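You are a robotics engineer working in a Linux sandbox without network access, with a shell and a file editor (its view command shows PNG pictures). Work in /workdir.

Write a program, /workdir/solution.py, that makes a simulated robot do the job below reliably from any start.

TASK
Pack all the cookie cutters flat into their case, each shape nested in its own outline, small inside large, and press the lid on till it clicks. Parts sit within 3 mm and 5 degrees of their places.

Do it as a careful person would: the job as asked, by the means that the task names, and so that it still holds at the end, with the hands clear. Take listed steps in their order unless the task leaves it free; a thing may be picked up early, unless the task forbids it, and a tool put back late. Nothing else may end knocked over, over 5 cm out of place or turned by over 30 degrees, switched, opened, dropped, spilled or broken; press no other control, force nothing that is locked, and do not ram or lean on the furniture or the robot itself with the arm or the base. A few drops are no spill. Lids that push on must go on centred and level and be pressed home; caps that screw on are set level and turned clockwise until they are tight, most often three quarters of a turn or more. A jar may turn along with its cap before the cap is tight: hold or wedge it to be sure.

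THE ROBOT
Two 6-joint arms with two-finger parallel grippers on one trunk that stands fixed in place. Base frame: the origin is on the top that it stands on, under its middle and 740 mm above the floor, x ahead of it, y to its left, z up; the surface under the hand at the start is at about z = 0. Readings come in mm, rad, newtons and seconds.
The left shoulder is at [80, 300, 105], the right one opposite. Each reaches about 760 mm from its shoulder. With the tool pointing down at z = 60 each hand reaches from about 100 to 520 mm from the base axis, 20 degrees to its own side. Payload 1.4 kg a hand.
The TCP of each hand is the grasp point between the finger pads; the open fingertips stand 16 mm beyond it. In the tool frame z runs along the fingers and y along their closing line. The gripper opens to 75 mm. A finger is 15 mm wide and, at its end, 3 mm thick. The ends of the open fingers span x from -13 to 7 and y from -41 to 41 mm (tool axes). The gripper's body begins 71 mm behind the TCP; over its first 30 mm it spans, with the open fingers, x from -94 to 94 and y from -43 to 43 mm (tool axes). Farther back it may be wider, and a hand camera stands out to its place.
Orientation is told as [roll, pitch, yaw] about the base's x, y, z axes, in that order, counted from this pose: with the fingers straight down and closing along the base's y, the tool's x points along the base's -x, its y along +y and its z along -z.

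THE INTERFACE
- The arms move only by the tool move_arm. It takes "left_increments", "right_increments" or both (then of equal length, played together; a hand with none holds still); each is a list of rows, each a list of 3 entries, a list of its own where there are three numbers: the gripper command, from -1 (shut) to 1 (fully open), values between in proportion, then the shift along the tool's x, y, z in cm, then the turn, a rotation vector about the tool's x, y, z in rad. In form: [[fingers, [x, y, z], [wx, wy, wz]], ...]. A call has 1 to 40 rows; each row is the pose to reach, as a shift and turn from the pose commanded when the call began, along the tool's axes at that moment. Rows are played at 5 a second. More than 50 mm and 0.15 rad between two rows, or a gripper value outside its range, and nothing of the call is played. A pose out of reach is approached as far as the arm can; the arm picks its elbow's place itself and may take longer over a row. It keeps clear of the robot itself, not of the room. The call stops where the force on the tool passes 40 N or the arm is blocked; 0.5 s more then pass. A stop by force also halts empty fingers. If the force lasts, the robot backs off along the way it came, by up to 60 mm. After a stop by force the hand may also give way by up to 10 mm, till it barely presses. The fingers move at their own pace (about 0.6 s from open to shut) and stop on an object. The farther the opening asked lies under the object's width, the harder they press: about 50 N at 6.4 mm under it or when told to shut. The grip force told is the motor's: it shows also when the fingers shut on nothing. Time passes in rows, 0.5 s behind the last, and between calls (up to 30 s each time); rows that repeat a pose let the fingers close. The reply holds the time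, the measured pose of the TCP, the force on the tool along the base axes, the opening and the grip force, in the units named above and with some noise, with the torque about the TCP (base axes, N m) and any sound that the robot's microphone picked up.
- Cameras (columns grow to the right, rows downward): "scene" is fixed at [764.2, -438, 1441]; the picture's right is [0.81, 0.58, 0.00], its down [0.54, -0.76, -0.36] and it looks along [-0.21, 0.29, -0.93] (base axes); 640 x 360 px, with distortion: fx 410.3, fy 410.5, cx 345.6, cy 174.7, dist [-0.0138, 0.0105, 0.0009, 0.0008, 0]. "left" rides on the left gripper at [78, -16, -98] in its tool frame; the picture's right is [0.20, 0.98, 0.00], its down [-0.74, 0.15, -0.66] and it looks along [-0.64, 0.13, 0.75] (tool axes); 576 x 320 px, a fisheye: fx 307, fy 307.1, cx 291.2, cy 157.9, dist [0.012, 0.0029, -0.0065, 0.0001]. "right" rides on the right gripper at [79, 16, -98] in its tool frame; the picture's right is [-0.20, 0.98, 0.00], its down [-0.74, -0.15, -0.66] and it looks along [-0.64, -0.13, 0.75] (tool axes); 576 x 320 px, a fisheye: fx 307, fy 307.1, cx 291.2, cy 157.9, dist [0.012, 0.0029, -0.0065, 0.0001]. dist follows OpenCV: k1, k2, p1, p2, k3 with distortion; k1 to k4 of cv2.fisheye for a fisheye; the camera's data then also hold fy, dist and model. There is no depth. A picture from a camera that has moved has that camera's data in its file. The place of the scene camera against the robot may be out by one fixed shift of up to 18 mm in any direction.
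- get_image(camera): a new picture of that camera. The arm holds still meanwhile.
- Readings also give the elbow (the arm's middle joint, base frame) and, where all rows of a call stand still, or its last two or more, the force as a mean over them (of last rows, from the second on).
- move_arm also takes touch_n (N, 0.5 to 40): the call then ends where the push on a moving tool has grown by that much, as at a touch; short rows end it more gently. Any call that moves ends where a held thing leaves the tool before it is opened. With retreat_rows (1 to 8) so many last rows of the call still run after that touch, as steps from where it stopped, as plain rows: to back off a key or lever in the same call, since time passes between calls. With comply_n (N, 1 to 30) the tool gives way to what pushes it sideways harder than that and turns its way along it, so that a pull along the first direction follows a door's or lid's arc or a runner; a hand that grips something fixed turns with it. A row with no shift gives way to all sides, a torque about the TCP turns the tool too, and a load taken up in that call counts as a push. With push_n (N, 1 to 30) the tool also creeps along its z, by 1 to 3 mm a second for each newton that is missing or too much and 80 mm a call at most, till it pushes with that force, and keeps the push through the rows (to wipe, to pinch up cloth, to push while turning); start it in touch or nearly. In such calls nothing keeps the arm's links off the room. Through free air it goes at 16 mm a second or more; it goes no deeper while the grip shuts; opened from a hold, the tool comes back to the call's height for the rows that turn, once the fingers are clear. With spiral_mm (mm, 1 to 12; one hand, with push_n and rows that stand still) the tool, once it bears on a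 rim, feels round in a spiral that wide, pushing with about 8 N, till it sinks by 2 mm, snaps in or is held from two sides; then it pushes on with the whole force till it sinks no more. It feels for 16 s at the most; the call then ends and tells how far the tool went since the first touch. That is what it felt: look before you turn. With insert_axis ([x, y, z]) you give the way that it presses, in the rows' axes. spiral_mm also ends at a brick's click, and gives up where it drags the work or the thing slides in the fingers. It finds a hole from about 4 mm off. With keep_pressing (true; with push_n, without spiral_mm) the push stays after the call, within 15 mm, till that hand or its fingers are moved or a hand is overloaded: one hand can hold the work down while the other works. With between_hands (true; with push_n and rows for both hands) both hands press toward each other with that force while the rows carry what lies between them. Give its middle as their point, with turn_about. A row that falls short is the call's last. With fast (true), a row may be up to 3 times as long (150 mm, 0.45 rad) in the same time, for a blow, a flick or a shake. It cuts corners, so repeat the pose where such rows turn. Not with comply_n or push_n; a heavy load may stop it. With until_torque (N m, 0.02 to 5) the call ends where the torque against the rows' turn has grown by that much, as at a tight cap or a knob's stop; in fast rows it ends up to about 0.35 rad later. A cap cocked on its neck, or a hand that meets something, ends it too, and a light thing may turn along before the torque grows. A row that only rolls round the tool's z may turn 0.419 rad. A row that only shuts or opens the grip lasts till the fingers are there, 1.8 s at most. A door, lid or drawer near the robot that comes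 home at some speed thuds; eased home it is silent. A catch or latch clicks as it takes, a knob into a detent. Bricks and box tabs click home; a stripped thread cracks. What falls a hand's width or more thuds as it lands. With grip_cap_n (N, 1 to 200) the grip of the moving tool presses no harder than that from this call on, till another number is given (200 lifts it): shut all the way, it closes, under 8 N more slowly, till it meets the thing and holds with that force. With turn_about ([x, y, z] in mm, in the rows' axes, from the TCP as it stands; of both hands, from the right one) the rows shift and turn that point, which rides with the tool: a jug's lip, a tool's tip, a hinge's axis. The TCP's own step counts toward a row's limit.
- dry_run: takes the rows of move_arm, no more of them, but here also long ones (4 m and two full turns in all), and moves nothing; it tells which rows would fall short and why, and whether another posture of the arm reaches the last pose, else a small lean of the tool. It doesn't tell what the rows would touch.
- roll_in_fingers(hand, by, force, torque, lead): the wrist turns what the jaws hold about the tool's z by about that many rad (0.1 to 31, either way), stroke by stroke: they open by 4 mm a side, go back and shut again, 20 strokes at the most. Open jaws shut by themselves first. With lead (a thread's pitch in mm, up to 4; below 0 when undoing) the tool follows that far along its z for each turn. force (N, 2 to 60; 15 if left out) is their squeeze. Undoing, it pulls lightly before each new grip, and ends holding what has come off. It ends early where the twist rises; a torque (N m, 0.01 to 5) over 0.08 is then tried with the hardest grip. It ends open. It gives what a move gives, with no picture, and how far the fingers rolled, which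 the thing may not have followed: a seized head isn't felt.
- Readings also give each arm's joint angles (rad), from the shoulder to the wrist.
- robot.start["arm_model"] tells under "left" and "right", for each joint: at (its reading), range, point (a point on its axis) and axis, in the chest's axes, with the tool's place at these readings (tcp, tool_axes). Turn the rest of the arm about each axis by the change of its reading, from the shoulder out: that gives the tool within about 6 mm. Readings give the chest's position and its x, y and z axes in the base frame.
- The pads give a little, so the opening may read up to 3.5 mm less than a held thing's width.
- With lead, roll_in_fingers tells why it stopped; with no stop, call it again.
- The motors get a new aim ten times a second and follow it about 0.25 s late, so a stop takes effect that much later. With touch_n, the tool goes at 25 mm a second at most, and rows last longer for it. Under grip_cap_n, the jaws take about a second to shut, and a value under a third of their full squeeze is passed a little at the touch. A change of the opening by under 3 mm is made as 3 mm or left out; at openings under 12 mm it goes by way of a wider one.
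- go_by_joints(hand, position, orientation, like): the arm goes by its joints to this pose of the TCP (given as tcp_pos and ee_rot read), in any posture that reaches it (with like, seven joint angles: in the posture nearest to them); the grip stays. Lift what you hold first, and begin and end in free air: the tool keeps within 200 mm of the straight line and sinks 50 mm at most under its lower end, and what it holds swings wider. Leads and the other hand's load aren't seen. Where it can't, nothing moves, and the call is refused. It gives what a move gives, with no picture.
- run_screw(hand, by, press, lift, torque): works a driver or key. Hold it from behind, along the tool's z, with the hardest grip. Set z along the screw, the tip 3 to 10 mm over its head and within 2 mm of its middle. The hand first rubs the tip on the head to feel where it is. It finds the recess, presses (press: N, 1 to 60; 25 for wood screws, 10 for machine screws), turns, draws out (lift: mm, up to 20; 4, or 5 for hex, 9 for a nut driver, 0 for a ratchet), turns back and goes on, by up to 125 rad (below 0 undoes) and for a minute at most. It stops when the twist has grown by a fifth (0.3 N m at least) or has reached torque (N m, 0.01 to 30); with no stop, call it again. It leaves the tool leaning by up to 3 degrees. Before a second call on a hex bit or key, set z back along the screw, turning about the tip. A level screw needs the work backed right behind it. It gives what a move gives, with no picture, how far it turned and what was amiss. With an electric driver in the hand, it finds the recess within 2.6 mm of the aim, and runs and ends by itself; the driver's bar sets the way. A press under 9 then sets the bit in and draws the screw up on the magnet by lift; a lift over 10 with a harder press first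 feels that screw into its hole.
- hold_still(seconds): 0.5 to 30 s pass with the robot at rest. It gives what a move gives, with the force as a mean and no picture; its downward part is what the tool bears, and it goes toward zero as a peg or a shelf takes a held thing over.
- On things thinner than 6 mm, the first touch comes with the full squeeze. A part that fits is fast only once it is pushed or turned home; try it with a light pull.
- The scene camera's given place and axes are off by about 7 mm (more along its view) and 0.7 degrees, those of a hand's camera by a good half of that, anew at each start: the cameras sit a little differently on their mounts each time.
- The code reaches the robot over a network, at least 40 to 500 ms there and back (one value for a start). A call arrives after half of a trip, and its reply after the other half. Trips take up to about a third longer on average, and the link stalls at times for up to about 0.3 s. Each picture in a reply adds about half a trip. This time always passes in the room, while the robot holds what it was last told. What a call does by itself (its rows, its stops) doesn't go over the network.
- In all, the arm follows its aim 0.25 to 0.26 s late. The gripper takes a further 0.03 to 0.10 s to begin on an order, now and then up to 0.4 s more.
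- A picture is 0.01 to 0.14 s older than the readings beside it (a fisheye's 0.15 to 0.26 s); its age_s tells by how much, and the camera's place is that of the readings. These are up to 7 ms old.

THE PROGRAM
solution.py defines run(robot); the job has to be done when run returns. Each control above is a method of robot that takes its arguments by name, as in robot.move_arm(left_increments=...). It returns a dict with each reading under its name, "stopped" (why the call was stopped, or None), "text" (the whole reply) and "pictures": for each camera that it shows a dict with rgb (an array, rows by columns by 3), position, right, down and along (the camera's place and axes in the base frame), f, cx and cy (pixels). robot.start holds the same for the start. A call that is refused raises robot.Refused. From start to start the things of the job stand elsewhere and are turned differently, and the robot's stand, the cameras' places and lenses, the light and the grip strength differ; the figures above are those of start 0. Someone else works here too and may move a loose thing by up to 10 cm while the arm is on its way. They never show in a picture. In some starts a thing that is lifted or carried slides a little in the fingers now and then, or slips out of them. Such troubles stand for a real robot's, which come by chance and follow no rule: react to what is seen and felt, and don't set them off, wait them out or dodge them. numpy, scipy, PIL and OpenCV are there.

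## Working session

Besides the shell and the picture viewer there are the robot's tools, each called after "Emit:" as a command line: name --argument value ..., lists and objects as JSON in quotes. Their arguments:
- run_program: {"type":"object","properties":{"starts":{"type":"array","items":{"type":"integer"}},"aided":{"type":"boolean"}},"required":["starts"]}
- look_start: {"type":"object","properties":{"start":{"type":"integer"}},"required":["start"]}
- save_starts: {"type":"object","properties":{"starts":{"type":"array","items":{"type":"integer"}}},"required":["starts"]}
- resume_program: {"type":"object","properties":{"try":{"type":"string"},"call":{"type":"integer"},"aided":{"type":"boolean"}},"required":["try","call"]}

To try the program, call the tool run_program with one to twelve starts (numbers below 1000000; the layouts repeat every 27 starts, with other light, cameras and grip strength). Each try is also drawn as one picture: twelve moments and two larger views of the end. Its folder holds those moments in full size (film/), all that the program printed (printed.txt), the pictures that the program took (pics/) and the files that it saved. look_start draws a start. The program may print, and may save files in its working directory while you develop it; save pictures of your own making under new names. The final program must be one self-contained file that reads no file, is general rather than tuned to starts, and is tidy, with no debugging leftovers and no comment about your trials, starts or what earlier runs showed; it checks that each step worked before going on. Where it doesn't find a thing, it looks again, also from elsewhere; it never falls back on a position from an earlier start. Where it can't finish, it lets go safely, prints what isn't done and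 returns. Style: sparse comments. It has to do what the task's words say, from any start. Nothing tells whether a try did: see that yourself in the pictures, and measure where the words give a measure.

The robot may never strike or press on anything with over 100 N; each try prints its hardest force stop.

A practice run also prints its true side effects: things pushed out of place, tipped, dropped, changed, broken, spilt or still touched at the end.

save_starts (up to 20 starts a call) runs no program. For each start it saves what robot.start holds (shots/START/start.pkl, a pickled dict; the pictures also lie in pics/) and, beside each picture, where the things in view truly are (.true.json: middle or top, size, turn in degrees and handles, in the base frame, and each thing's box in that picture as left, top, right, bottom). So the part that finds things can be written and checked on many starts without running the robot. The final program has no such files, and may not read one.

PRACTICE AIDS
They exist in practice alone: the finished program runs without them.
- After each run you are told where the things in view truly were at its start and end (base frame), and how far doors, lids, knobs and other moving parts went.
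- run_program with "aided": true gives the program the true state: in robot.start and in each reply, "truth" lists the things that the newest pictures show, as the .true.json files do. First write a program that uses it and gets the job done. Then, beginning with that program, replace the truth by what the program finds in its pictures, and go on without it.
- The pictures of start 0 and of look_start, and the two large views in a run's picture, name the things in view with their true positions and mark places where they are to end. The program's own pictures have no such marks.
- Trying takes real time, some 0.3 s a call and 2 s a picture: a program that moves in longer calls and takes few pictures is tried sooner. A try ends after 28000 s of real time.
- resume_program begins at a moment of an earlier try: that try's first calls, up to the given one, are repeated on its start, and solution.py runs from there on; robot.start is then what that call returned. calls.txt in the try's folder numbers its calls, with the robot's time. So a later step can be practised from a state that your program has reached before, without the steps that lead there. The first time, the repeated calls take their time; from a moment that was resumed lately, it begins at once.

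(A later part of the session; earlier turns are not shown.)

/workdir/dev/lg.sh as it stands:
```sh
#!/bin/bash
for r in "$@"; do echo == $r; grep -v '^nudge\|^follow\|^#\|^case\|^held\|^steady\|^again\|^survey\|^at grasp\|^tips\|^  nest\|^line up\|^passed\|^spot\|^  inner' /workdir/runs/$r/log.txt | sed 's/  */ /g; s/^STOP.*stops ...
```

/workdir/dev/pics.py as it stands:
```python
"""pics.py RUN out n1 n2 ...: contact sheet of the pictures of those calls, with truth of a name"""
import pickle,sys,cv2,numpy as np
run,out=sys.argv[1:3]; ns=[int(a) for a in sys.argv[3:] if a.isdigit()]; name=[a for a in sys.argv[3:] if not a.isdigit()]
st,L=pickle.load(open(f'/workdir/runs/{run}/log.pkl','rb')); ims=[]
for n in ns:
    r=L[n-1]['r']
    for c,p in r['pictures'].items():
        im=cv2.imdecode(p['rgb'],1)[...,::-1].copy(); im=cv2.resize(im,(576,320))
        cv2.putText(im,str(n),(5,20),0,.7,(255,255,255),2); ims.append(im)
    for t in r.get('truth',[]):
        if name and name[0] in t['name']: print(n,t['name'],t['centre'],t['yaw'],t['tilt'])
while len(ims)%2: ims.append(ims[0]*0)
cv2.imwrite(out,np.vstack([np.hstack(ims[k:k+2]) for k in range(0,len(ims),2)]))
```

Emit:
run_program --starts '[30,33,37,38,44,48,49,57,76,84]' --aided true

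```text
start 30: the program ran to its end; ended at 96 s after 56 calls; force stops 0; side effects: none; picture: runs/028_start30/film.png
truly, at the start (base frame, mm): large star cutter middle [362.0, 130.0, 11.0], turned 155.0 degrees; medium star cutter middle [127.0, -39.0, 11.0], turned -95.0 degrees; small star cutter middle [327.0, -364.0, 11.0], turned 94.0 degrees; large heart cutter middle [425.0, -616.0, 11.0], turned -151.0 degrees; medium heart cutter middle [245.0, -151.0, 11.0], turned -132.0 degrees; small heart cutter middle [498.0, -462.0, 11.0], turned -113.0 degrees; large round cutter middle [788.0, -521.0, 11.0], turned 0.0 degrees; medium round cutter middle [206.0, -248.0, 11.0], turned -38.0 degrees; small round cutter middle [753.0, -373.0, 11.0], turned -32.0 degrees; tiny round cutter middle [228.0, -63.0, 11.0], turned -61.0 degrees; large square cutter middle [278.0, -294.0, 11.0], turned 119.0 degrees; medium square cutter middle [425.0, 10.0, 11.0], turned -146.0 degrees; small square cutter middle [485.0, -52.0, 11.0], turned -9.0 degrees; cutter case lid middle [807.0, -121.0, 21.0], turned 89.0 degrees; cookie cutter case middle [438.0, -198.0, 18.0], turned -45.0 degrees
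truly, at the end (base frame, mm): large star cutter middle [362.0, 130.0, 11.0], turned 155.0 degrees; medium star cutter middle [127.0, -39.0, 11.0], turned -95.0 degrees; small star cutter middle [327.0, -364.0, 11.0], turned 94.0 degrees; large heart cutter middle [425.0, -616.0, 11.0], turned -151.0 degrees; medium heart cutter middle [245.0, -151.0, 11.0], turned -132.0 degrees; small heart cutter middle [498.0, -462.0, 11.0], turned -113.0 degrees; large round cutter middle [788.0, -521.0, 11.0], turned 0.0 degrees; medium round cutter middle [206.0, -248.0, 11.0], turned -38.0 degrees; small round cutter middle [753.0, -373.0, 11.0], turned -32.0 degrees; tiny round cutter middle [228.0, -63.0, 11.0], turned -61.0 degrees; large square cutter middle [278.0, -294.0, 11.0], turned 119.0 degrees; medium square cutter middle [425.0, 10.0, 11.0], turned -146.0 degrees; small square cutter middle [485.0, -52.0, 11.0], turned -9.0 degrees; cutter case lid middle [807.0, -121.0, 21.0], turned 89.0 degrees
calls 21
Trying again: there is no clear way to the medium heart cutter.
Trying again: there is no clear way to the medium heart cutter.
Trying again: there is no clear way to the medium heart cutter.
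in
    if P.persist(step,4): break
       ~~~~~~~~~^^^^^^^^
  File "solution.py", line 1779, in persist
    raise Trouble(trouble)
<run_path>.Trouble: there is no clear way to the medium heart cutter

calls 56 real 123

start 33: the program ran to its end; ended at 122 s after 94 calls; force stops 0; side effects: none; picture: runs/028_start33/film.png
truly, at the start (base frame, mm): large star cutter middle [73.0, -132.0, 11.0], turned 39.0 degrees; medium star cutter middle [333.0, -105.0, 11.0], turned -92.0 degrees; small star cutter middle [485.0, 115.0, 11.0], turned -56.0 degrees; large heart cutter middle [614.0, -233.0, 11.0], turned -57.0 degrees; medium heart cutter middle [257.0, 14.0, 11.0], turned 72.0 degrees; small heart cutter middle [517.0, -244.0, 11.0], turned 140.0 degrees; large round cutter middle [803.0, -160.0, 11.0], turned 114.0 degrees; medium round cutter middle [422.0, -275.0, 11.0], turned 130.0 degrees; small round cutter middle [741.0, -325.0, 11.0], turned 137.0 degrees; tiny round cutter middle [257.0, -59.0, 11.0], turned -163.0 degrees; large square cutter middle [489.0, 215.0, 11.0], turned 108.0 degrees; medium square cutter middle [334.0, -383.0, 11.0], turned -94.0 degrees; small square cutter middle [255.0, 188.0, 11.0], turned 112.0 degrees; cutter case lid middle [793.0, 60.0, 21.0], turned 30.0 degrees; cookie cutter case middle [500.0, -80.0, 18.0], turned 0.0 degrees
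truly, at the end (base frame, mm): large star cutter middle [73.0, -132.0, 11.0], turned 39.0 degrees; medium star cutter middle [333.0, -105.0, 11.0], turned -92.0 degrees; small star cutter middle [485.0, 115.0, 11.0], turned -56.0 degrees; large heart cutter middle [614.0, -233.0, 11.0], turned -57.0 degrees; medium heart cutter middle [257.0, 14.0, 11.0], turned 72.0 degrees; small heart cutter middle [517.0, -244.0, 11.0], turned 140.0 degrees; large round cutter middle [410.0, -451.0, 11.0], turned -38.0 degrees; medium round cutter middle [422.0, -275.0, 11.0], turned 130.0 degrees; small round cutter middle [741.0, -325.0, 11.0], turned 137.0 degrees; tiny round cutter middle [257.0, -59.0, 11.0], turned -163.0 degrees; large square cutter middle [489.0, 215.0, 11.0], turned 108.0 degrees; medium square cutter middle [334.0, -383.0, 11.0], turned -94.0 degrees; small square cutter middle [255.0, 188.0, 11.0], turned 112.0 degrees; cutter case lid middle [793.0, 60.0, 21.0], turned 30.0 degrees; cookie cutter case middle [500.0, -80.0, 18.0], turned 0.0 degrees
calls 21
Trying again: the fingers did not get down beside the large round cutter.
got large round cutter 3.1
calls 94 real 183

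start 37: the program ran to its end; ended at 45 s after 40 calls; force stops 0; side effects: none; picture: runs/028_start37/film.png
truly, at the start (base frame, mm): large star cutter middle [237.0, 108.0, 11.0], turned -69.0 degrees; medium star cutter middle [253.0, -218.0, 11.0], turned -123.0 degrees; small star cutter middle [430.0, 23.0, 11.0], turned -77.0 degrees; large heart cutter middle [543.0, -349.0, 11.0], turned -152.0 degrees; medium heart cutter middle [513.0, -69.0, 11.0], turned 150.0 degrees; small heart cutter middle [566.0, 0.0, 11.0], turned 61.0 degrees; large round cutter middle [734.0, -546.0, 11.0], turned 82.0 degrees; medium round cutter middle [299.0, -389.0, 11.0], turned 68.0 degrees; small round cutter middle [435.0, -495.0, 11.0], turned 180.0 degrees; tiny round cutter middle [302.0, -92.0, 11.0], turned 95.0 degrees; large square cutter middle [363.0, -335.0, 11.0], turned 63.0 degrees; medium square cutter middle [143.0, -267.0, 11.0], turned 49.0 degrees; small square cutter middle [373.0, -12.0, 11.0], turned -151.0 degrees; cutter case lid middle [791.0, -276.0, 21.0], turned 71.0 degrees; cookie cutter case middle [438.0, -198.0, 18.0], turned -45.0 degrees
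truly, at the end (base frame, mm): large star cutter middle [237.0, 108.0, 11.0], turned -69.0 degrees; medium star cutter middle [253.0, -218.0, 11.0], turned -123.0 degrees; small star cutter middle [430.0, 23.0, 11.0], turned -77.0 degrees; large heart cutter middle [543.0, -349.0, 11.0], turned -152.0 degrees; medium heart cutter middle [513.0, -69.0, 11.0], turned 150.0 degrees; small heart cutter middle [566.0, 0.0, 11.0], turned 61.0 degrees; large round cutter middle [734.0, -546.0, 11.0], turned 82.0 degrees; medium round cutter middle [299.0, -389.0, 11.0], turned 68.0 degrees; small round cutter middle [435.0, -495.0, 11.0], turned 180.0 degrees; tiny round cutter middle [302.0, -92.0, 11.0], turned 95.0 degrees; large square cutter middle [363.0, -335.0, 11.0], turned 63.0 degrees; medium square cutter middle [143.0, -267.0, 11.0], turned 49.0 degrees; small square cutter middle [373.0, -12.0, 11.0], turned -151.0 degrees; cutter case lid middle [791.0, -276.0, 21.0], turned 71.0 degrees
calls 21
Trying again: there is no clear way to the medium square cutter.
Trying again: there is no clear way to the medium square cutter.
Trying again: there is no clear way to the medium square cutter.
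n
    if P.persist(step,4): break
       ~~~~~~~~~^^^^^^^^
  File "solution.py", line 1779, in persist
    raise Trouble(trouble)
<run_path>.Trouble: there is no clear way to the medium square cutter

calls 40 real 72

start 38: the program ran to its end; ended at 75 s after 44 calls; force stops 0; side effects: none; picture: runs/028_start38/film.png
truly, at the start (base frame, mm): large star cutter middle [286.0, -135.0, 11.0], turned 78.0 degrees; medium star cutter middle [464.0, -5.0, 11.0], turned 52.0 degrees; small star cutter middle [333.0, -317.0, 11.0], turned -15.0 degrees; large heart cutter middle [438.0, -568.0, 11.0], turned 149.0 degrees; medium heart cutter middle [305.0, -10.0, 11.0], turned 41.0 degrees; small heart cutter middle [535.0, -356.0, 11.0], turned -33.0 degrees; large round cutter middle [375.0, -432.0, 11.0], turned -51.0 degrees; medium round cutter middle [183.0, 113.0, 11.0], turned -87.0 degrees; small round cutter middle [602.0, -572.0, 11.0], turned 81.0 degrees; tiny round cutter middle [142.0, -172.0, 11.0], turned 82.0 degrees; large square cutter middle [762.0, -436.0, 11.0], turned 13.0 degrees; medium square cutter middle [171.0, -239.0, 11.0], turned -49.0 degrees; small square cutter middle [198.0, -73.0, 11.0], turned -29.0 degrees; cutter case lid middle [781.0, -172.0, 21.0], turned -168.0 degrees; cookie cutter case middle [438.0, -198.0, 18.0], turned -45.0 degrees
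truly, at the end (base frame, mm): large star cutter middle [286.0, -135.0, 11.0], turned 78.0 degrees; medium star cutter middle [464.0, -5.0, 11.0], turned 52.0 degrees; small star cutter middle [333.0, -317.0, 11.0], turned -15.0 degrees; large heart cutter middle [438.0, -568.0, 11.0], turned 149.0 degrees; medium heart cutter middle [305.0, -10.0, 11.0], turned 41.0 degrees; small heart cutter middle [535.0, -356.0, 11.0], turned -33.0 degrees; large round cutter middle [375.0, -432.0, 11.0], turned -51.0 degrees; medium round cutter middle [183.0, 113.0, 11.0], turned -87.0 degrees; small round cutter middle [602.0, -572.0, 11.0], turned 81.0 degrees; tiny round cutter middle [142.0, -172.0, 11.0], turned 82.0 degrees; large square cutter middle [762.0, -436.0, 11.0], turned 13.0 degrees; medium square cutter middle [171.0, -239.0, 11.0], turned -49.0 degrees; small square cutter middle [198.0, -73.0, 11.0], turned -29.0 degrees; cutter case lid middle [781.0, -172.0, 21.0], turned -168.0 degrees; cookie cutter case middle [438.0, -198.0, 18.0], turned -45.0 degrees
calls 21
Trying again: there is no clear way to the medium heart cutter.
Trying again: there is no clear way to the medium square cutter.
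Trying again: there is no clear way to the medium square cutter.
n
    if P.persist(step,4): break
       ~~~~~~~~~^^^^^^^^
  File "solution.py", line 1779, in persist
    raise Trouble(trouble)
<run_path>.Trouble: there is no clear way to the medium square cutter

calls 44 real 100

start 44: the program ran to its end; ended at 130 s after 96 calls; force stops 0; side effects: none; picture: runs/028_start44/film.png
truly, at the start (base frame, mm): large star cutter middle [414.0, 100.0, 11.0], turned 69.0 degrees; medium star cutter middle [283.0, -34.0, 11.0], turned -116.0 degrees; small star cutter middle [462.0, 26.0, 11.0], turned 117.0 degrees; large heart cutter middle [331.0, -354.0, 11.0], turned -33.0 degrees; medium heart cutter middle [363.0, 4.0, 11.0], turned -97.0 degrees; small heart cutter middle [642.0, -58.0, 11.0], turned -97.0 degrees; large round cutter middle [536.0, -340.0, 11.0], turned -67.0 degrees; medium round cutter middle [267.0, 84.0, 11.0], turned -62.0 degrees; small round cutter middle [801.0, -358.0, 11.0], turned 130.0 degrees; tiny round cutter middle [138.0, -160.0, 11.0], turned -28.0 degrees; large square cutter middle [388.0, -461.0, 11.0], turned -158.0 degrees; medium square cutter middle [95.0, -34.0, 11.0], turned -3.0 degrees; small square cutter middle [270.0, -171.0, 11.0], turned 171.0 degrees; cutter case lid middle [702.0, -578.0, 21.0], turned 35.0 degrees; cookie cutter case middle [438.0, -198.0, 18.0], turned -45.0 degrees
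truly, at the end (base frame, mm): large star cutter middle [414.0, 100.0, 11.0], turned 69.0 degrees; medium star cutter middle [283.0, -34.0, 11.0], turned -116.0 degrees; small star cutter middle [462.0, 26.0, 11.0], turned 117.0 degrees; medium heart cutter middle [363.0, 4.0, 11.0], turned -97.0 degrees; small heart cutter middle [642.0, -58.0, 11.0], turned -97.0 degrees; medium round cutter middle [267.0, 84.0, 11.0], turned -62.0 degrees; small round cutter middle [832.0, -354.0, 11.0], turned 136.0 degrees; tiny round cutter middle [138.0, -160.0, 11.0], turned -28.0 degrees; large square cutter middle [388.0, -461.0, 11.0], turned -158.0 degrees; medium square cutter middle [95.0, -34.0, 11.0], turned -3.0 degrees; small square cutter middle [270.0, -171.0, 11.0], turned 171.0 degrees; cutter case lid middle [702.0, -578.0, 21.0], turned 35.0 degrees; cookie cutter case middle [438.0, -198.0, 18.0], turned -45.0 degrees
calls 21
Trying again: the fingers did not get down beside the small round cutter.
Trying again: the small round cutter does not show in the fingers.
The small round cutter has slipped out of the fingers.
calls 96 real 186

start 48: the program ran to its end; ended at 60 s after 48 calls; force stops 0; side effects: none; picture: runs/028_start48/film.png
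truly, at the start (base frame, mm): large star cutter middle [298.0, 212.0, 11.0], turned -75.0 degrees; medium star cutter middle [420.0, 6.0, 11.0], turned -90.0 degrees; small star cutter middle [473.0, -436.0, 11.0], turned 91.0 degrees; large heart cutter middle [423.0, -524.0, 11.0], turned -107.0 degrees; medium heart cutter middle [318.0, 23.0, 11.0], turned -150.0 degrees; small heart cutter middle [778.0, -365.0, 11.0], turned 75.0 degrees; large round cutter middle [708.0, -479.0, 11.0], turned -151.0 degrees; medium round cutter middle [272.0, -316.0, 11.0], turned 56.0 degrees; small round cutter middle [792.0, -263.0, 11.0], turned -28.0 degrees; tiny round cutter middle [60.0, -114.0, 11.0], turned 62.0 degrees; large square cutter middle [625.0, -396.0, 11.0], turned -24.0 degrees; medium square cutter middle [209.0, 106.0, 11.0], turned 25.0 degrees; small square cutter middle [281.0, -89.0, 11.0], turned -92.0 degrees; cutter case lid middle [700.0, -99.0, 21.0], turned -119.0 degrees; cookie cutter case middle [438.0, -198.0, 18.0], turned -45.0 degrees
truly, at the end (base frame, mm): large star cutter middle [298.0, 212.0, 11.0], turned -75.0 degrees; medium star cutter middle [420.0, 6.0, 11.0], turned -90.0 degrees; small star cutter middle [473.0, -436.0, 11.0], turned 91.0 degrees; large heart cutter middle [423.0, -524.0, 11.0], turned -107.0 degrees; medium heart cutter middle [318.0, 23.0, 11.0], turned -150.0 degrees; small heart cutter middle [778.0, -365.0, 11.0], turned 75.0 degrees; large round cutter middle [708.0, -479.0, 11.0], turned -151.0 degrees; medium round cutter middle [272.0, -316.0, 11.0], turned 56.0 degrees; small round cutter middle [792.0, -263.0, 11.0], turned -28.0 degrees; tiny round cutter middle [60.0, -114.0, 11.0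], turned 62.0 degrees; large square cutter middle [625.0, -396.0, 11.0], turned -24.0 degrees; medium square cutter middle [209.0, 106.0, 11.0], turned 25.0 degrees; small square cutter middle [281.0, -89.0, 11.0], turned -92.0 degrees; cutter case lid middle [700.0, -99.0, 21.0], turned -119.0 degrees
calls 21
Trying again: there is no clear way to the medium heart cutter.
Trying again: there is no clear way to the medium heart cutter.
Trying again: there is no clear way to the medium star cutter.
n
    if P.persist(step,4): break
       ~~~~~~~~~^^^^^^^^
  File "solution.py", line 1779, in persist
    raise Trouble(trouble)
<run_path>.Trouble: there is no clear way to the medium square cutter

calls 48 real 90

start 49: the program ran to its end; ended at 142 s after 88 calls; force stops 3, the hardest at 47 N; side effects: none; picture: runs/028_start49/film.png
truly, at the start (base frame, mm): large star cutter middle [447.0, 402.0, 11.0], turned -68.0 degrees; medium star cutter middle [810.0, 399.0, 11.0], turned -127.0 degrees; small star cutter middle [329.0, 562.0, 11.0], turned 144.0 degrees; large heart cutter middle [259.0, 48.0, 11.0], turned -115.0 degrees; medium heart cutter middle [294.0, 465.0, 11.0], turned -93.0 degrees; small heart cutter middle [140.0, 77.0, 11.0], turned 127.0 degrees; large round cutter middle [113.0, -78.0, 11.0], turned 87.0 degrees; medium round cutter middle [468.0, 70.0, 11.0], turned 104.0 degrees; small round cutter middle [227.0, 273.0, 11.0], turned 154.0 degrees; tiny round cutter middle [626.0, 355.0, 11.0], turned -177.0 degrees; large square cutter middle [188.0, 170.0, 11.0], turned -68.0 degrees; medium square cutter middle [605.0, 223.0, 11.0], turned 62.0 degrees; small square cutter middle [273.0, 367.0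, 11.0], turned 180.0 degrees; cutter case lid middle [388.0, -206.0, 21.0], turned 71.0 degrees; cookie cutter case middle [368.0, 198.0, 18.0], turned -135.0 degrees
truly, at the end (base frame, mm): large star cutter middle [447.0, 402.0, 11.0], turned -68.0 degrees; medium star cutter middle [819.0, 405.0, 11.0], turned -117.0 degrees; small star cutter middle [329.0, 562.0, 11.0], turned 144.0 degrees; large heart cutter middle [259.0, 48.0, 11.0], turned -115.0 degrees; medium heart cutter middle [294.0, 465.0, 11.0], turned -93.0 degrees; small heart cutter middle [140.0, 77.0, 11.0], turned 127.0 degrees; large round cutter middle [113.0, -78.0, 11.0], turned 87.0 degrees; medium round cutter middle [468.0, 70.0, 11.0], turned 104.0 degrees; small round cutter middle [227.0, 273.0, 11.0], turned 154.0 degrees; tiny round cutter middle [627.0, 343.0, 11.0], turned -172.0 degrees; large square cutter middle [188.0, 170.0, 11.0], turned -68.0 degrees; medium square cutter middle [605.0, 223.0, 11.0], turned 62.0 degrees; small square cutter middle [273.0, 367.0, 11.0], turned 180.0 degrees; cutter case lid middle [388.0, -206.0, 21.0], turned 71.0 degrees
calls 21
Trying again: the fingers did not get down beside the medium star cutter.
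Trying again: the arm was stopped.
Trying again: the arm was stopped.
ion.py", line 2281, in dev_main
    if P.persist(step,4): break
       ~~~~~~~~~^^^^^^^^
  File "solution.py", line 1779, in persist
    raise Trouble(trouble)
<run_path>.Trouble: the arm was stopped

calls 88 real 171

start 57: the program ran to its end; ended at 70 s after 54 calls; force stops 0; side effects: none; picture: runs/028_start57/film.png
truly, at the start (base frame, mm): large star cutter middle [362.0, 130.0, 11.0], turned 155.0 degrees; medium star cutter middle [127.0, -39.0, 11.0], turned -95.0 degrees; small star cutter middle [327.0, -364.0, 11.0], turned 94.0 degrees; large heart cutter middle [425.0, -616.0, 11.0], turned -151.0 degrees; medium heart cutter middle [245.0, -151.0, 11.0], turned -132.0 degrees; small heart cutter middle [498.0, -462.0, 11.0], turned -113.0 degrees; large round cutter middle [788.0, -521.0, 11.0], turned 0.0 degrees; medium round cutter middle [206.0, -248.0, 11.0], turned -38.0 degrees; small round cutter middle [753.0, -373.0, 11.0], turned -32.0 degrees; tiny round cutter middle [228.0, -63.0, 11.0], turned -61.0 degrees; large square cutter middle [278.0, -294.0, 11.0], turned 119.0 degrees; medium square cutter middle [425.0, 10.0, 11.0], turned -146.0 degrees; small square cutter middle [485.0, -52.0, 11.0], turned -9.0 degrees; cutter case lid middle [807.0, -121.0, 21.0], turned 89.0 degrees; cookie cutter case middle [438.0, -198.0, 18.0], turned -45.0 degrees
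truly, at the end (base frame, mm): large star cutter middle [362.0, 130.0, 11.0], turned 155.0 degrees; medium star cutter middle [127.0, -39.0, 11.0], turned -95.0 degrees; small star cutter middle [327.0, -364.0, 11.0], turned 94.0 degrees; large heart cutter middle [425.0, -616.0, 11.0], turned -151.0 degrees; medium heart cutter middle [245.0, -151.0, 11.0], turned -132.0 degrees; small heart cutter middle [498.0, -462.0, 11.0], turned -113.0 degrees; large round cutter middle [788.0, -521.0, 11.0], turned 0.0 degrees; medium round cutter middle [206.0, -248.0, 11.0], turned -38.0 degrees; small round cutter middle [753.0, -373.0, 11.0], turned -32.0 degrees; tiny round cutter middle [228.0, -63.0, 11.0], turned -61.0 degrees; large square cutter middle [278.0, -294.0, 11.0], turned 119.0 degrees; medium square cutter middle [425.0, 10.0, 11.0], turned -146.0 degrees; small square cutter middle [485.0, -52.0, 11.0], turned -9.0 degrees; cutter case lid middle [807.0, -121.0, 21.0], turned 89.0 degrees
calls 21
Trying again: there is no clear way to the medium square cutter.
Trying again: there is no clear way to the medium heart cutter.
Trying again: there is no clear way to the medium heart cutter.
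in
    if P.persist(step,4): break
       ~~~~~~~~~^^^^^^^^
  File "solution.py", line 1779, in persist
    raise Trouble(trouble)
<run_path>.Trouble: there is no clear way to the medium heart cutter

calls 54 real 97

start 76: the program ran to its end; ended at 111 s after 72 calls; force stops 3, the hardest at 40 N; side effects: cc star medium is still touched; picture: runs/028_start76/film.png
truly, at the start (base frame, mm): large star cutter middle [447.0, 402.0, 11.0], turned -68.0 degrees; medium star cutter middle [810.0, 399.0, 11.0], turned -127.0 degrees; small star cutter middle [329.0, 562.0, 11.0], turned 144.0 degrees; large heart cutter middle [259.0, 48.0, 11.0], turned -115.0 degrees; medium heart cutter middle [294.0, 465.0, 11.0], turned -93.0 degrees; small heart cutter middle [140.0, 77.0, 11.0], turned 127.0 degrees; large round cutter middle [113.0, -78.0, 11.0], turned 87.0 degrees; medium round cutter middle [468.0, 70.0, 11.0], turned 104.0 degrees; small round cutter middle [227.0, 273.0, 11.0], turned 154.0 degrees; tiny round cutter middle [626.0, 355.0, 11.0], turned -177.0 degrees; large square cutter middle [188.0, 170.0, 11.0], turned -68.0 degrees; medium square cutter middle [605.0, 223.0, 11.0], turned 62.0 degrees; small square cutter middle [273.0, 367.0, 11.0], turned 180.0 degrees; cutter case lid middle [388.0, -206.0, 21.0], turned 71.0 degrees; cookie cutter case middle [368.0, 198.0, 18.0], turned -135.0 degrees
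truly, at the end (base frame, mm): medium star cutter middle [811.0, 412.0, 11.0], turned -106.0 degrees; small star cutter middle [329.0, 562.0, 11.0], turned 144.0 degrees; large heart cutter middle [259.0, 48.0, 11.0], turned -115.0 degrees; medium heart cutter middle [294.0, 465.0, 11.0], turned -93.0 degrees; small heart cutter middle [140.0, 77.0, 11.0], turned 127.0 degrees; large round cutter middle [113.0, -78.0, 11.0], turned 87.0 degrees; medium round cutter middle [468.0, 70.0, 11.0], turned 104.0 degrees; small round cutter middle [227.0, 273.0, 11.0], turned 154.0 degrees; tiny round cutter middle [626.0, 355.0, 11.0], turned -177.0 degrees; large square cutter middle [188.0, 170.0, 11.0], turned -68.0 degrees; medium square cutter middle [605.0, 223.0, 11.0], turned 62.0 degrees; cutter case lid middle [388.0, -206.0, 21.0], turned 71.0 degrees
calls 21
Trying again: the arm was stopped.
Trying again: the medium star cutter does not show in the fingers.
The medium star cutter has slipped out of the fingers.
Trying again: the arm was stopped.
ion.py", line 2281, in dev_main
    if P.persist(step,4): break
       ~~~~~~~~~^^^^^^^^
  File "solution.py", line 1779, in persist
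    raise Trouble(trouble)
<run_path>.Trouble: the arm was stopped

calls 72 real 145

start 84: the program ran to its end; ended at 177 s after 128 calls; force stops 0; side effects: none; picture: runs/028_start84/film.png
truly, at the start (base frame, mm): large star cutter middle [362.0, 130.0, 11.0], turned 155.0 degrees; medium star cutter middle [127.0, -39.0, 11.0], turned -95.0 degrees; small star cutter middle [327.0, -364.0, 11.0], turned 94.0 degrees; large heart cutter middle [425.0, -616.0, 11.0], turned -151.0 degrees; medium heart cutter middle [245.0, -151.0, 11.0], turned -132.0 degrees; small heart cutter middle [498.0, -462.0, 11.0], turned -113.0 degrees; large round cutter middle [788.0, -521.0, 11.0], turned 0.0 degrees; medium round cutter middle [206.0, -248.0, 11.0], turned -38.0 degrees; small round cutter middle [753.0, -373.0, 11.0], turned -32.0 degrees; tiny round cutter middle [228.0, -63.0, 11.0], turned -61.0 degrees; large square cutter middle [278.0, -294.0, 11.0], turned 119.0 degrees; medium square cutter middle [425.0, 10.0, 11.0], turned -146.0 degrees; small square cutter middle [485.0, -52.0, 11.0], turned -9.0 degrees; cutter case lid middle [807.0, -121.0, 21.0], turned 89.0 degrees; cookie cutter case middle [438.0, -198.0, 18.0], turned -45.0 degrees
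truly, at the end (base frame, mm): large star cutter middle [362.0, 130.0, 11.0], turned 155.0 degrees; medium star cutter middle [127.0, -39.0, 11.0], turned -95.0 degrees; large heart cutter middle [425.0, -616.0, 11.0], turned -151.0 degrees; medium heart cutter middle [245.0, -151.0, 11.0], turned -132.0 degrees; small heart cutter middle [498.0, -462.0, 11.0], turned -113.0 degrees; large round cutter middle [342.0, -552.0, 11.0], turned 145.0 degrees; medium round cutter middle [206.0, -248.0, 11.0], turned -38.0 degrees; small round cutter middle [753.0, -373.0, 11.0], turned -32.0 degrees; tiny round cutter middle [228.0, -63.0, 11.0], turned -61.0 degrees; large square cutter middle [278.0, -294.0, 11.0], turned 119.0 degrees; medium square cutter middle [425.0, 10.0, 11.0], turned -146.0 degrees; small square cutter middle [485.0, -52.0, 11.0], turned -9.0 degrees; cutter case lid middle [807.0, -121.0, 21.0], turned 89.0 degrees; cookie cutter case middle [438.0, -198.0, 18.0], turned -45.0 degrees
calls 21
Trying again: the fingers did not get down beside the large round cutter.
got large round cutter 2.2
calls 128 real 241
```

```bash
cd /workdir && for s in 30 37 38; do echo == $s; grep -v '^nudge\|^follow\|^#' runs/028_start$s/log.txt | sed 's/  */ /g' | cut -c1-160 | head -42; done
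```

```text
== 30
survey 0 0 0 0 1 1 1 1 1 2 2 2 3 [0. 0.]
survey 0 0 0 0 1 1 1 1 1 2 2 2 3 [0. 0.]
tip 1.01 [-5.2 -7.6] True [-3.7 1.6 -1.6]
tip 0.91 [0.1 0.6] False [-3.7 1.6 -1.6]
case 0.85 418 [ 0.8 0.7 -0.3 14.3 4.6 -1624.7]
tip 1.01 [0.2 0.7] True [-3.5 1.6 -1.5]
tip 0.90 [-0.4 0.3] False [-3.5 1.6 -1.5]
case 0.85 404 [ -1.3 -0.7 -0.9 -14.8 -6.3 3.1]
tip 0.99 [0.1 0.2] True [-3.6 1.4 -1.2]
tip 0.82 [5.4 6.6] False [-3.6 1.4 -1.2]
case 0.85 374 [ 0.3 0.1 -0.4 -3.1 1. -0.1]
survey 0 0 0 0 1 1 1 1 1 2 2 2 3 [1.1 0. ]
tip 1.08 [-0.2 0.7] True [-3.5 1.4 -0.9]
tip 0.90 [-1.4 -2.2] False [-3.5 1.4 -0.9]
spot 1 [ 772.1 -900. ] 0.00 heart 0.78 73
TROUBLE there is no clear way to the medium heart cutter
survey 0 0 0 0 1 1 1 1 2 2 2 3 1 2 [13.9 8.2]
tip 1.06 [ 0.1 -0.4] True [-3.2 1.7 -1.6]
tip 1.07 [-0.1 -0.8] True [-3.3 1.7 -1.7]
spot 1 [ 784.9 -891.8] 0.00 None 0 0
tip 1.05 [-0.1 0.2] True [-3.3 1.7 -1.7]
tip 1.02 [ 0.1 -0.6] True [-3.4 1.7 -1.6]
spot 1 [ 784.9 -891.8] 0.00 None 0 0
tip 1.05 [ 0.1 -0.1] True [-3.4 1.6 -1.7]
tip 1.05 [-0.4 -0.5] True [-3.4 1.7 -1.8]
spot 1 [ 784.9 -891.8] 0.00 heart 0.72 68
tip 1.05 [0.1 0.2] True [-3.4 1.7 -1.8]
tip 1.06 [0.2 0.3] True [-3.4 1.7 -1.7]
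spot 1 [ 784.9 -891.8] 0.00 None 0 0
tip 1.05 [-0.1 0.2] True [-3.4 1.7 -1.6]
tip 1.03 [-0.1 -0.6] True [-3.4 1.7 -1.7]
spot 1 [ 784.9 -891.8] 0.00 None 0 0
tip 1.05 [ 0.2 -0.1] True [-3.4 1.7 -1.7]
tip 1.04 [-0.2 -0.3] True [-3.5 1.7 -1.8]
spot 1 [ 784.9 -891.8] 0.00 heart 0.73 80
TROUBLE there is no clear way to the medium heart cutter
survey 0 0 0 0 1 1 1 1 2 2 2 3 1 2 1he [13.9 8.2]
tip 1.07 [-0.1 0.7] True [-3.3 1.7 -1.7]
tip 0.94 [ 0.2 -0.4] True [-3.4 1.7 -1.6]
spot 1 [ 784.9 -891.8] 0.00 heart 0.79 74
TROUBLE there is no clear way to the medium heart cutter
scene moves lid 0.86 [ 830.7 -110.9] [ 805.1 -123. ]
== 37
survey 0 0 0 1 1 1 1 2 2 2 2 3 [0. 0.]
survey 0 0 0 1 1 1 1 2 2 2 2 3 0 [0. 0.]
tip 1.00 [-7.8 -6.3] True [-3.7 2.9 -1. ]
tip 0.78 [-4.4 1.8] False [-3.7 2.9 -1. ]
case 0.85 447 [ -12.1 -13.7 -6.1 -23. 105.6 -1605.9]
tip 0.93 [0.2 0.7] True [-4.1 2.4 0.1]
tip 0.92 [-6.4 0.3] True [-1.5 4.5 -4.1]
case 0.76 370 [-2.2 1.4 1. 11. 1.2 -1.6]
tip 1.00 [ 0.1 -0.3] True [-1.5 4.4 -4.3]
tip 0.85 [0.4 0.8] False [-1.5 4.4 -4.3]
case 0.83 398 [1. 1.2 0.8 1.3 5.9 0.5]
survey 0 0 0 1 1 1 1 2 2 2 2 3 0 3 [ 30.8 -11.3]
tip 1.03 [-0.2 -0.2] True [-1.6 4.4 -4.2]
tip 1.07 [0.1 0.5] True [-1.5 4.4 -4.2]
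spot 1 [ 930.8 -752.3] 0.00 square 0.91 125
tip 1.04 [ 0.1 -0.2] True [-1.5 4.4 -4.2]
tip 1.00 [0.1 0.4] True [-1.4 4.4 -4.1]
spot 1 [ 930.8 -752.3] 0.00 square 0.92 127
TROUBLE there is no clear way to the medium square cutter
survey 0 0 0 1 1 1 1 2 2 2 2 3 0 3 1sq 1 [ 30.8 -11.3]
tip 1.05 [ 0.1 -0.2] True [-1.4 4.4 -4.2]
tip 1.01 [0.1 0.4] True [-1.4 4.3 -4.1]
spot 1 [ 924.8 -755.3] 0.00 square 0.91 126
TROUBLE there is no clear way to the medium square cutter
survey 0 0 0 1 1 1 2 2 2 2 3 0 3 1 1sq [43.2 -8.1]
TROUBLE there is no clear way to the medium square cutter
survey 0 0 0 1 1 1 2 2 2 2 3 0 3 1 1 [43.2 -8.1]
tip 1.03 [-0.1 0.2] True [-1.4 4.4 -4.1]
tip 0.74 [ 0.4 -0.4] False [-1.4 4.4 -4.1]
spot 1 [ 949.5 -749. ] 0.00 square 0.87 121
TROUBLE there is no clear way to the medium square cutter
Traceback (most recent call last):
 File "solution.py", line 1775, in persist
 return step()
 File "solution.py", line 2277, in step
 P.fetch(max(far(),key=lambda c:P.plan.polar(c.place[:2,3])[1]))
 ~~~~~~~^^^^^^^^^^^^^^^^^^^^^^^^^^^^^^^^^^^^^^^^^^^^^^^^^^^^^^^^
 File "solution.py", line 2028, in fetch
 raise trouble
<run_path>.Trouble: there is no clear way to the medium square cutter

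During handling of the above exception, another exception occurred:
== 38
survey 0 0 0 1 1 1 1 2 2 2 3 [0. 0.]
survey 0 0 0 1 1 1 1 2 2 2 3 0 1 2 [0. 0.]
tip 1.01 [-1.2 -7.4] True [-3. -0.1 -2. ]
tip 0.76 [17.4 3.6] False [-3. -0.1 -2. ]
case 0.80 415 [ -8. -19.8 6.1 -61.5 25. -1607. ]
tip 1.01 [0.2 0.3] True [-3.5 -0.7 -1. ]
tip 0.90 [ 9.2 -2.4] False [-3.5 -0.7 -1. ]
case 0.73 350 [ 4.2 -2.4 1.6 15.1 -0.4 -2.1]
tip 0.99 [0.1 0.4] True [-5.7 -2.4 2.5]
tip 0.93 [ 4.1 -0.6] True [-7.3 -3.6 4.9]
case 0.82 352 [ 0.5 0.7 -1.6 -0.2 -1.5 -0.6]
survey 0 0 0 1 1 1 1 2 2 2 3 0 1 2 [19.8 -6.8]
tip 1.06 [-0.2 0.4] True [-7.3 -3.6 5.1]
tip 1.05 [0.1 0.3] True [-7.3 -3.6 5.1]
spot 1 [ 940.8 -729.8] 0.00 heart 0.91 89
TROUBLE there is no clear way to the medium heart cutter
survey 0 0 0 1 1 1 1 2 2 2 3 0 2 1 [29.4 -3.5]
tip 1.07 [-0.1 -0.2] True [-7.3 -3.6 5.1]
tip 1.04 [0.2 0.4] True [-7.3 -3.6 5.2]
spot 1 [ 950.4 -729.5] 0.00 square 0.92 101
TROUBLE there is no clear way to the medium square cutter
survey 0 0 0 1 1 1 1 2 2 2 3 0 2 1 [36.5 -1.4]
tip 1.03 [0.1 0.2] True [-7.2 -3.6 5.2]
tip 0.73 [-0.6 -1.5] False [-7.2 -3.6 5.2]
spot 1 [ 954.5 -733.4] 0.00 square 0.93 121
tip 1.02 [-0.1 0.1] True [-7.2 -3.6 5.2]
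tip 0.72 [-0.4 -1.4] False [-7.2 -3.6 5.2]
spot 1 [ 954.5 -733.4] 0.00 square 0.91 93
TROUBLE there is no clear way to the medium square cutter
survey 0 0 0 1 1 1 1 2 2 2 3 0 2 1 1sq [36.5 -1.4]
tip 1.08 [-0.2 -0.1] True [-7.2 -3.6 5.2]
tip 0.95 [-0.1 -0.6] True [-7.3 -3.5 5.1]
spot 1 [ 957.5 -730.4] 0.00 square 0.94 122
TROUBLE there is no clear way to the medium square cutter
Traceback (most recent call last):
 File "solution.py", line 1775, in persist
 return step()
 File "solution.py", line 2277, in step
 P.fetch(max(far(),key=lambda c:P.plan.polar(c.place[:2,3])[1]))
 ~~~~~~~^^^^^^^^^^^^^^^^^^^^^^^^^^^^^^^^^^^^^^^^^^^^^^^^^^^^^^^^
 File "solution.py", line 2028, in fetch
 raise trouble
```

```bash
cd /workdir && grep -B4 -m1 '^spot' runs/028_start37/log.txt | grep '^#'; grep -B4 -m1 '^spot' runs/028_start30/log.txt | grep '^#';  grep -B4 -m1 '^spot' runs/028_start38/log.txt | grep '^#'; grep '^#' runs/028_start37/log.txt | head -12 | tr '\n' ' '; grep '^spot' runs/028_start{48,57}/log.txt | head -20
```

```text
#25 right
#25 right
#25 right
#5 scene #11 right #15 right #20 right #21 scene #25 right #29 right #30 scene #34 right #35 scene #36 scene #40 right runs/028_start48/log.txt:spot 1 [ 946.3 -695.4] 0.00 heart 0.90 86
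runs/028_start48/log.txt:spot 1 [ 956.6 -702.2] 0.00 heart 0.89 85
runs/028_start48/log.txt:spot 1 [ 902.6 -756.2] 0.00 square 0.88 120
runs/028_start48/log.txt:spot 1 [ 970.2 -700.6] 0.00 star 0.75 91
runs/028_start48/log.txt:spot 1 [ 991.3 -700.4] 0.00 square 0.89 116
runs/028_start48/log.txt:spot 1 [ 991.3 -700.4] 0.00 square 0.87 113
runs/028_start57/log.txt:spot 1 [ 777.4 -894. ] 0.00 None 0 0
runs/028_start57/log.txt:spot 1 [ 777.4 -894. ] 0.00 square 0.94 74
runs/028_start57/log.txt:spot 1 [ 781.6 -902. ] 0.00 heart 0.90 101
runs/028_start57/log.txt:spot 1 [ 781.6 -902. ] 0.00 heart 0.89 98
runs/028_start57/log.txt:spot 1 [ 781.6 -902. ] 0.00 heart 0.86 83
runs/028_start57/log.txt:spot 1 [ 781.6 -902. ] 0.00 None 0 0
runs/028_start57/log.txt:spot 1 [ 781.6 -902. ] 0.00 square 0.93 80
```

```bash
cd /workdir/dev && python3 pics.py 028_start37 /tmp/a1.png 21 25 && python3 pics.py 028_start30 /tmp/a2.png 21 25 && python3 pics.py 028_start48 /tmp/a3.png 21 25 && python3 -c "
import cv2,numpy as np
cv2.imwrite('/tmp/a.png',cv2.resize(np.vstack([cv2.imread(f'/tmp/a{k}.png') for k in (1,2,3)]),None,fx=1.4,fy=1.4,interpolation=cv2.INTER_CUBIC))"
```

```text
(no output)
```

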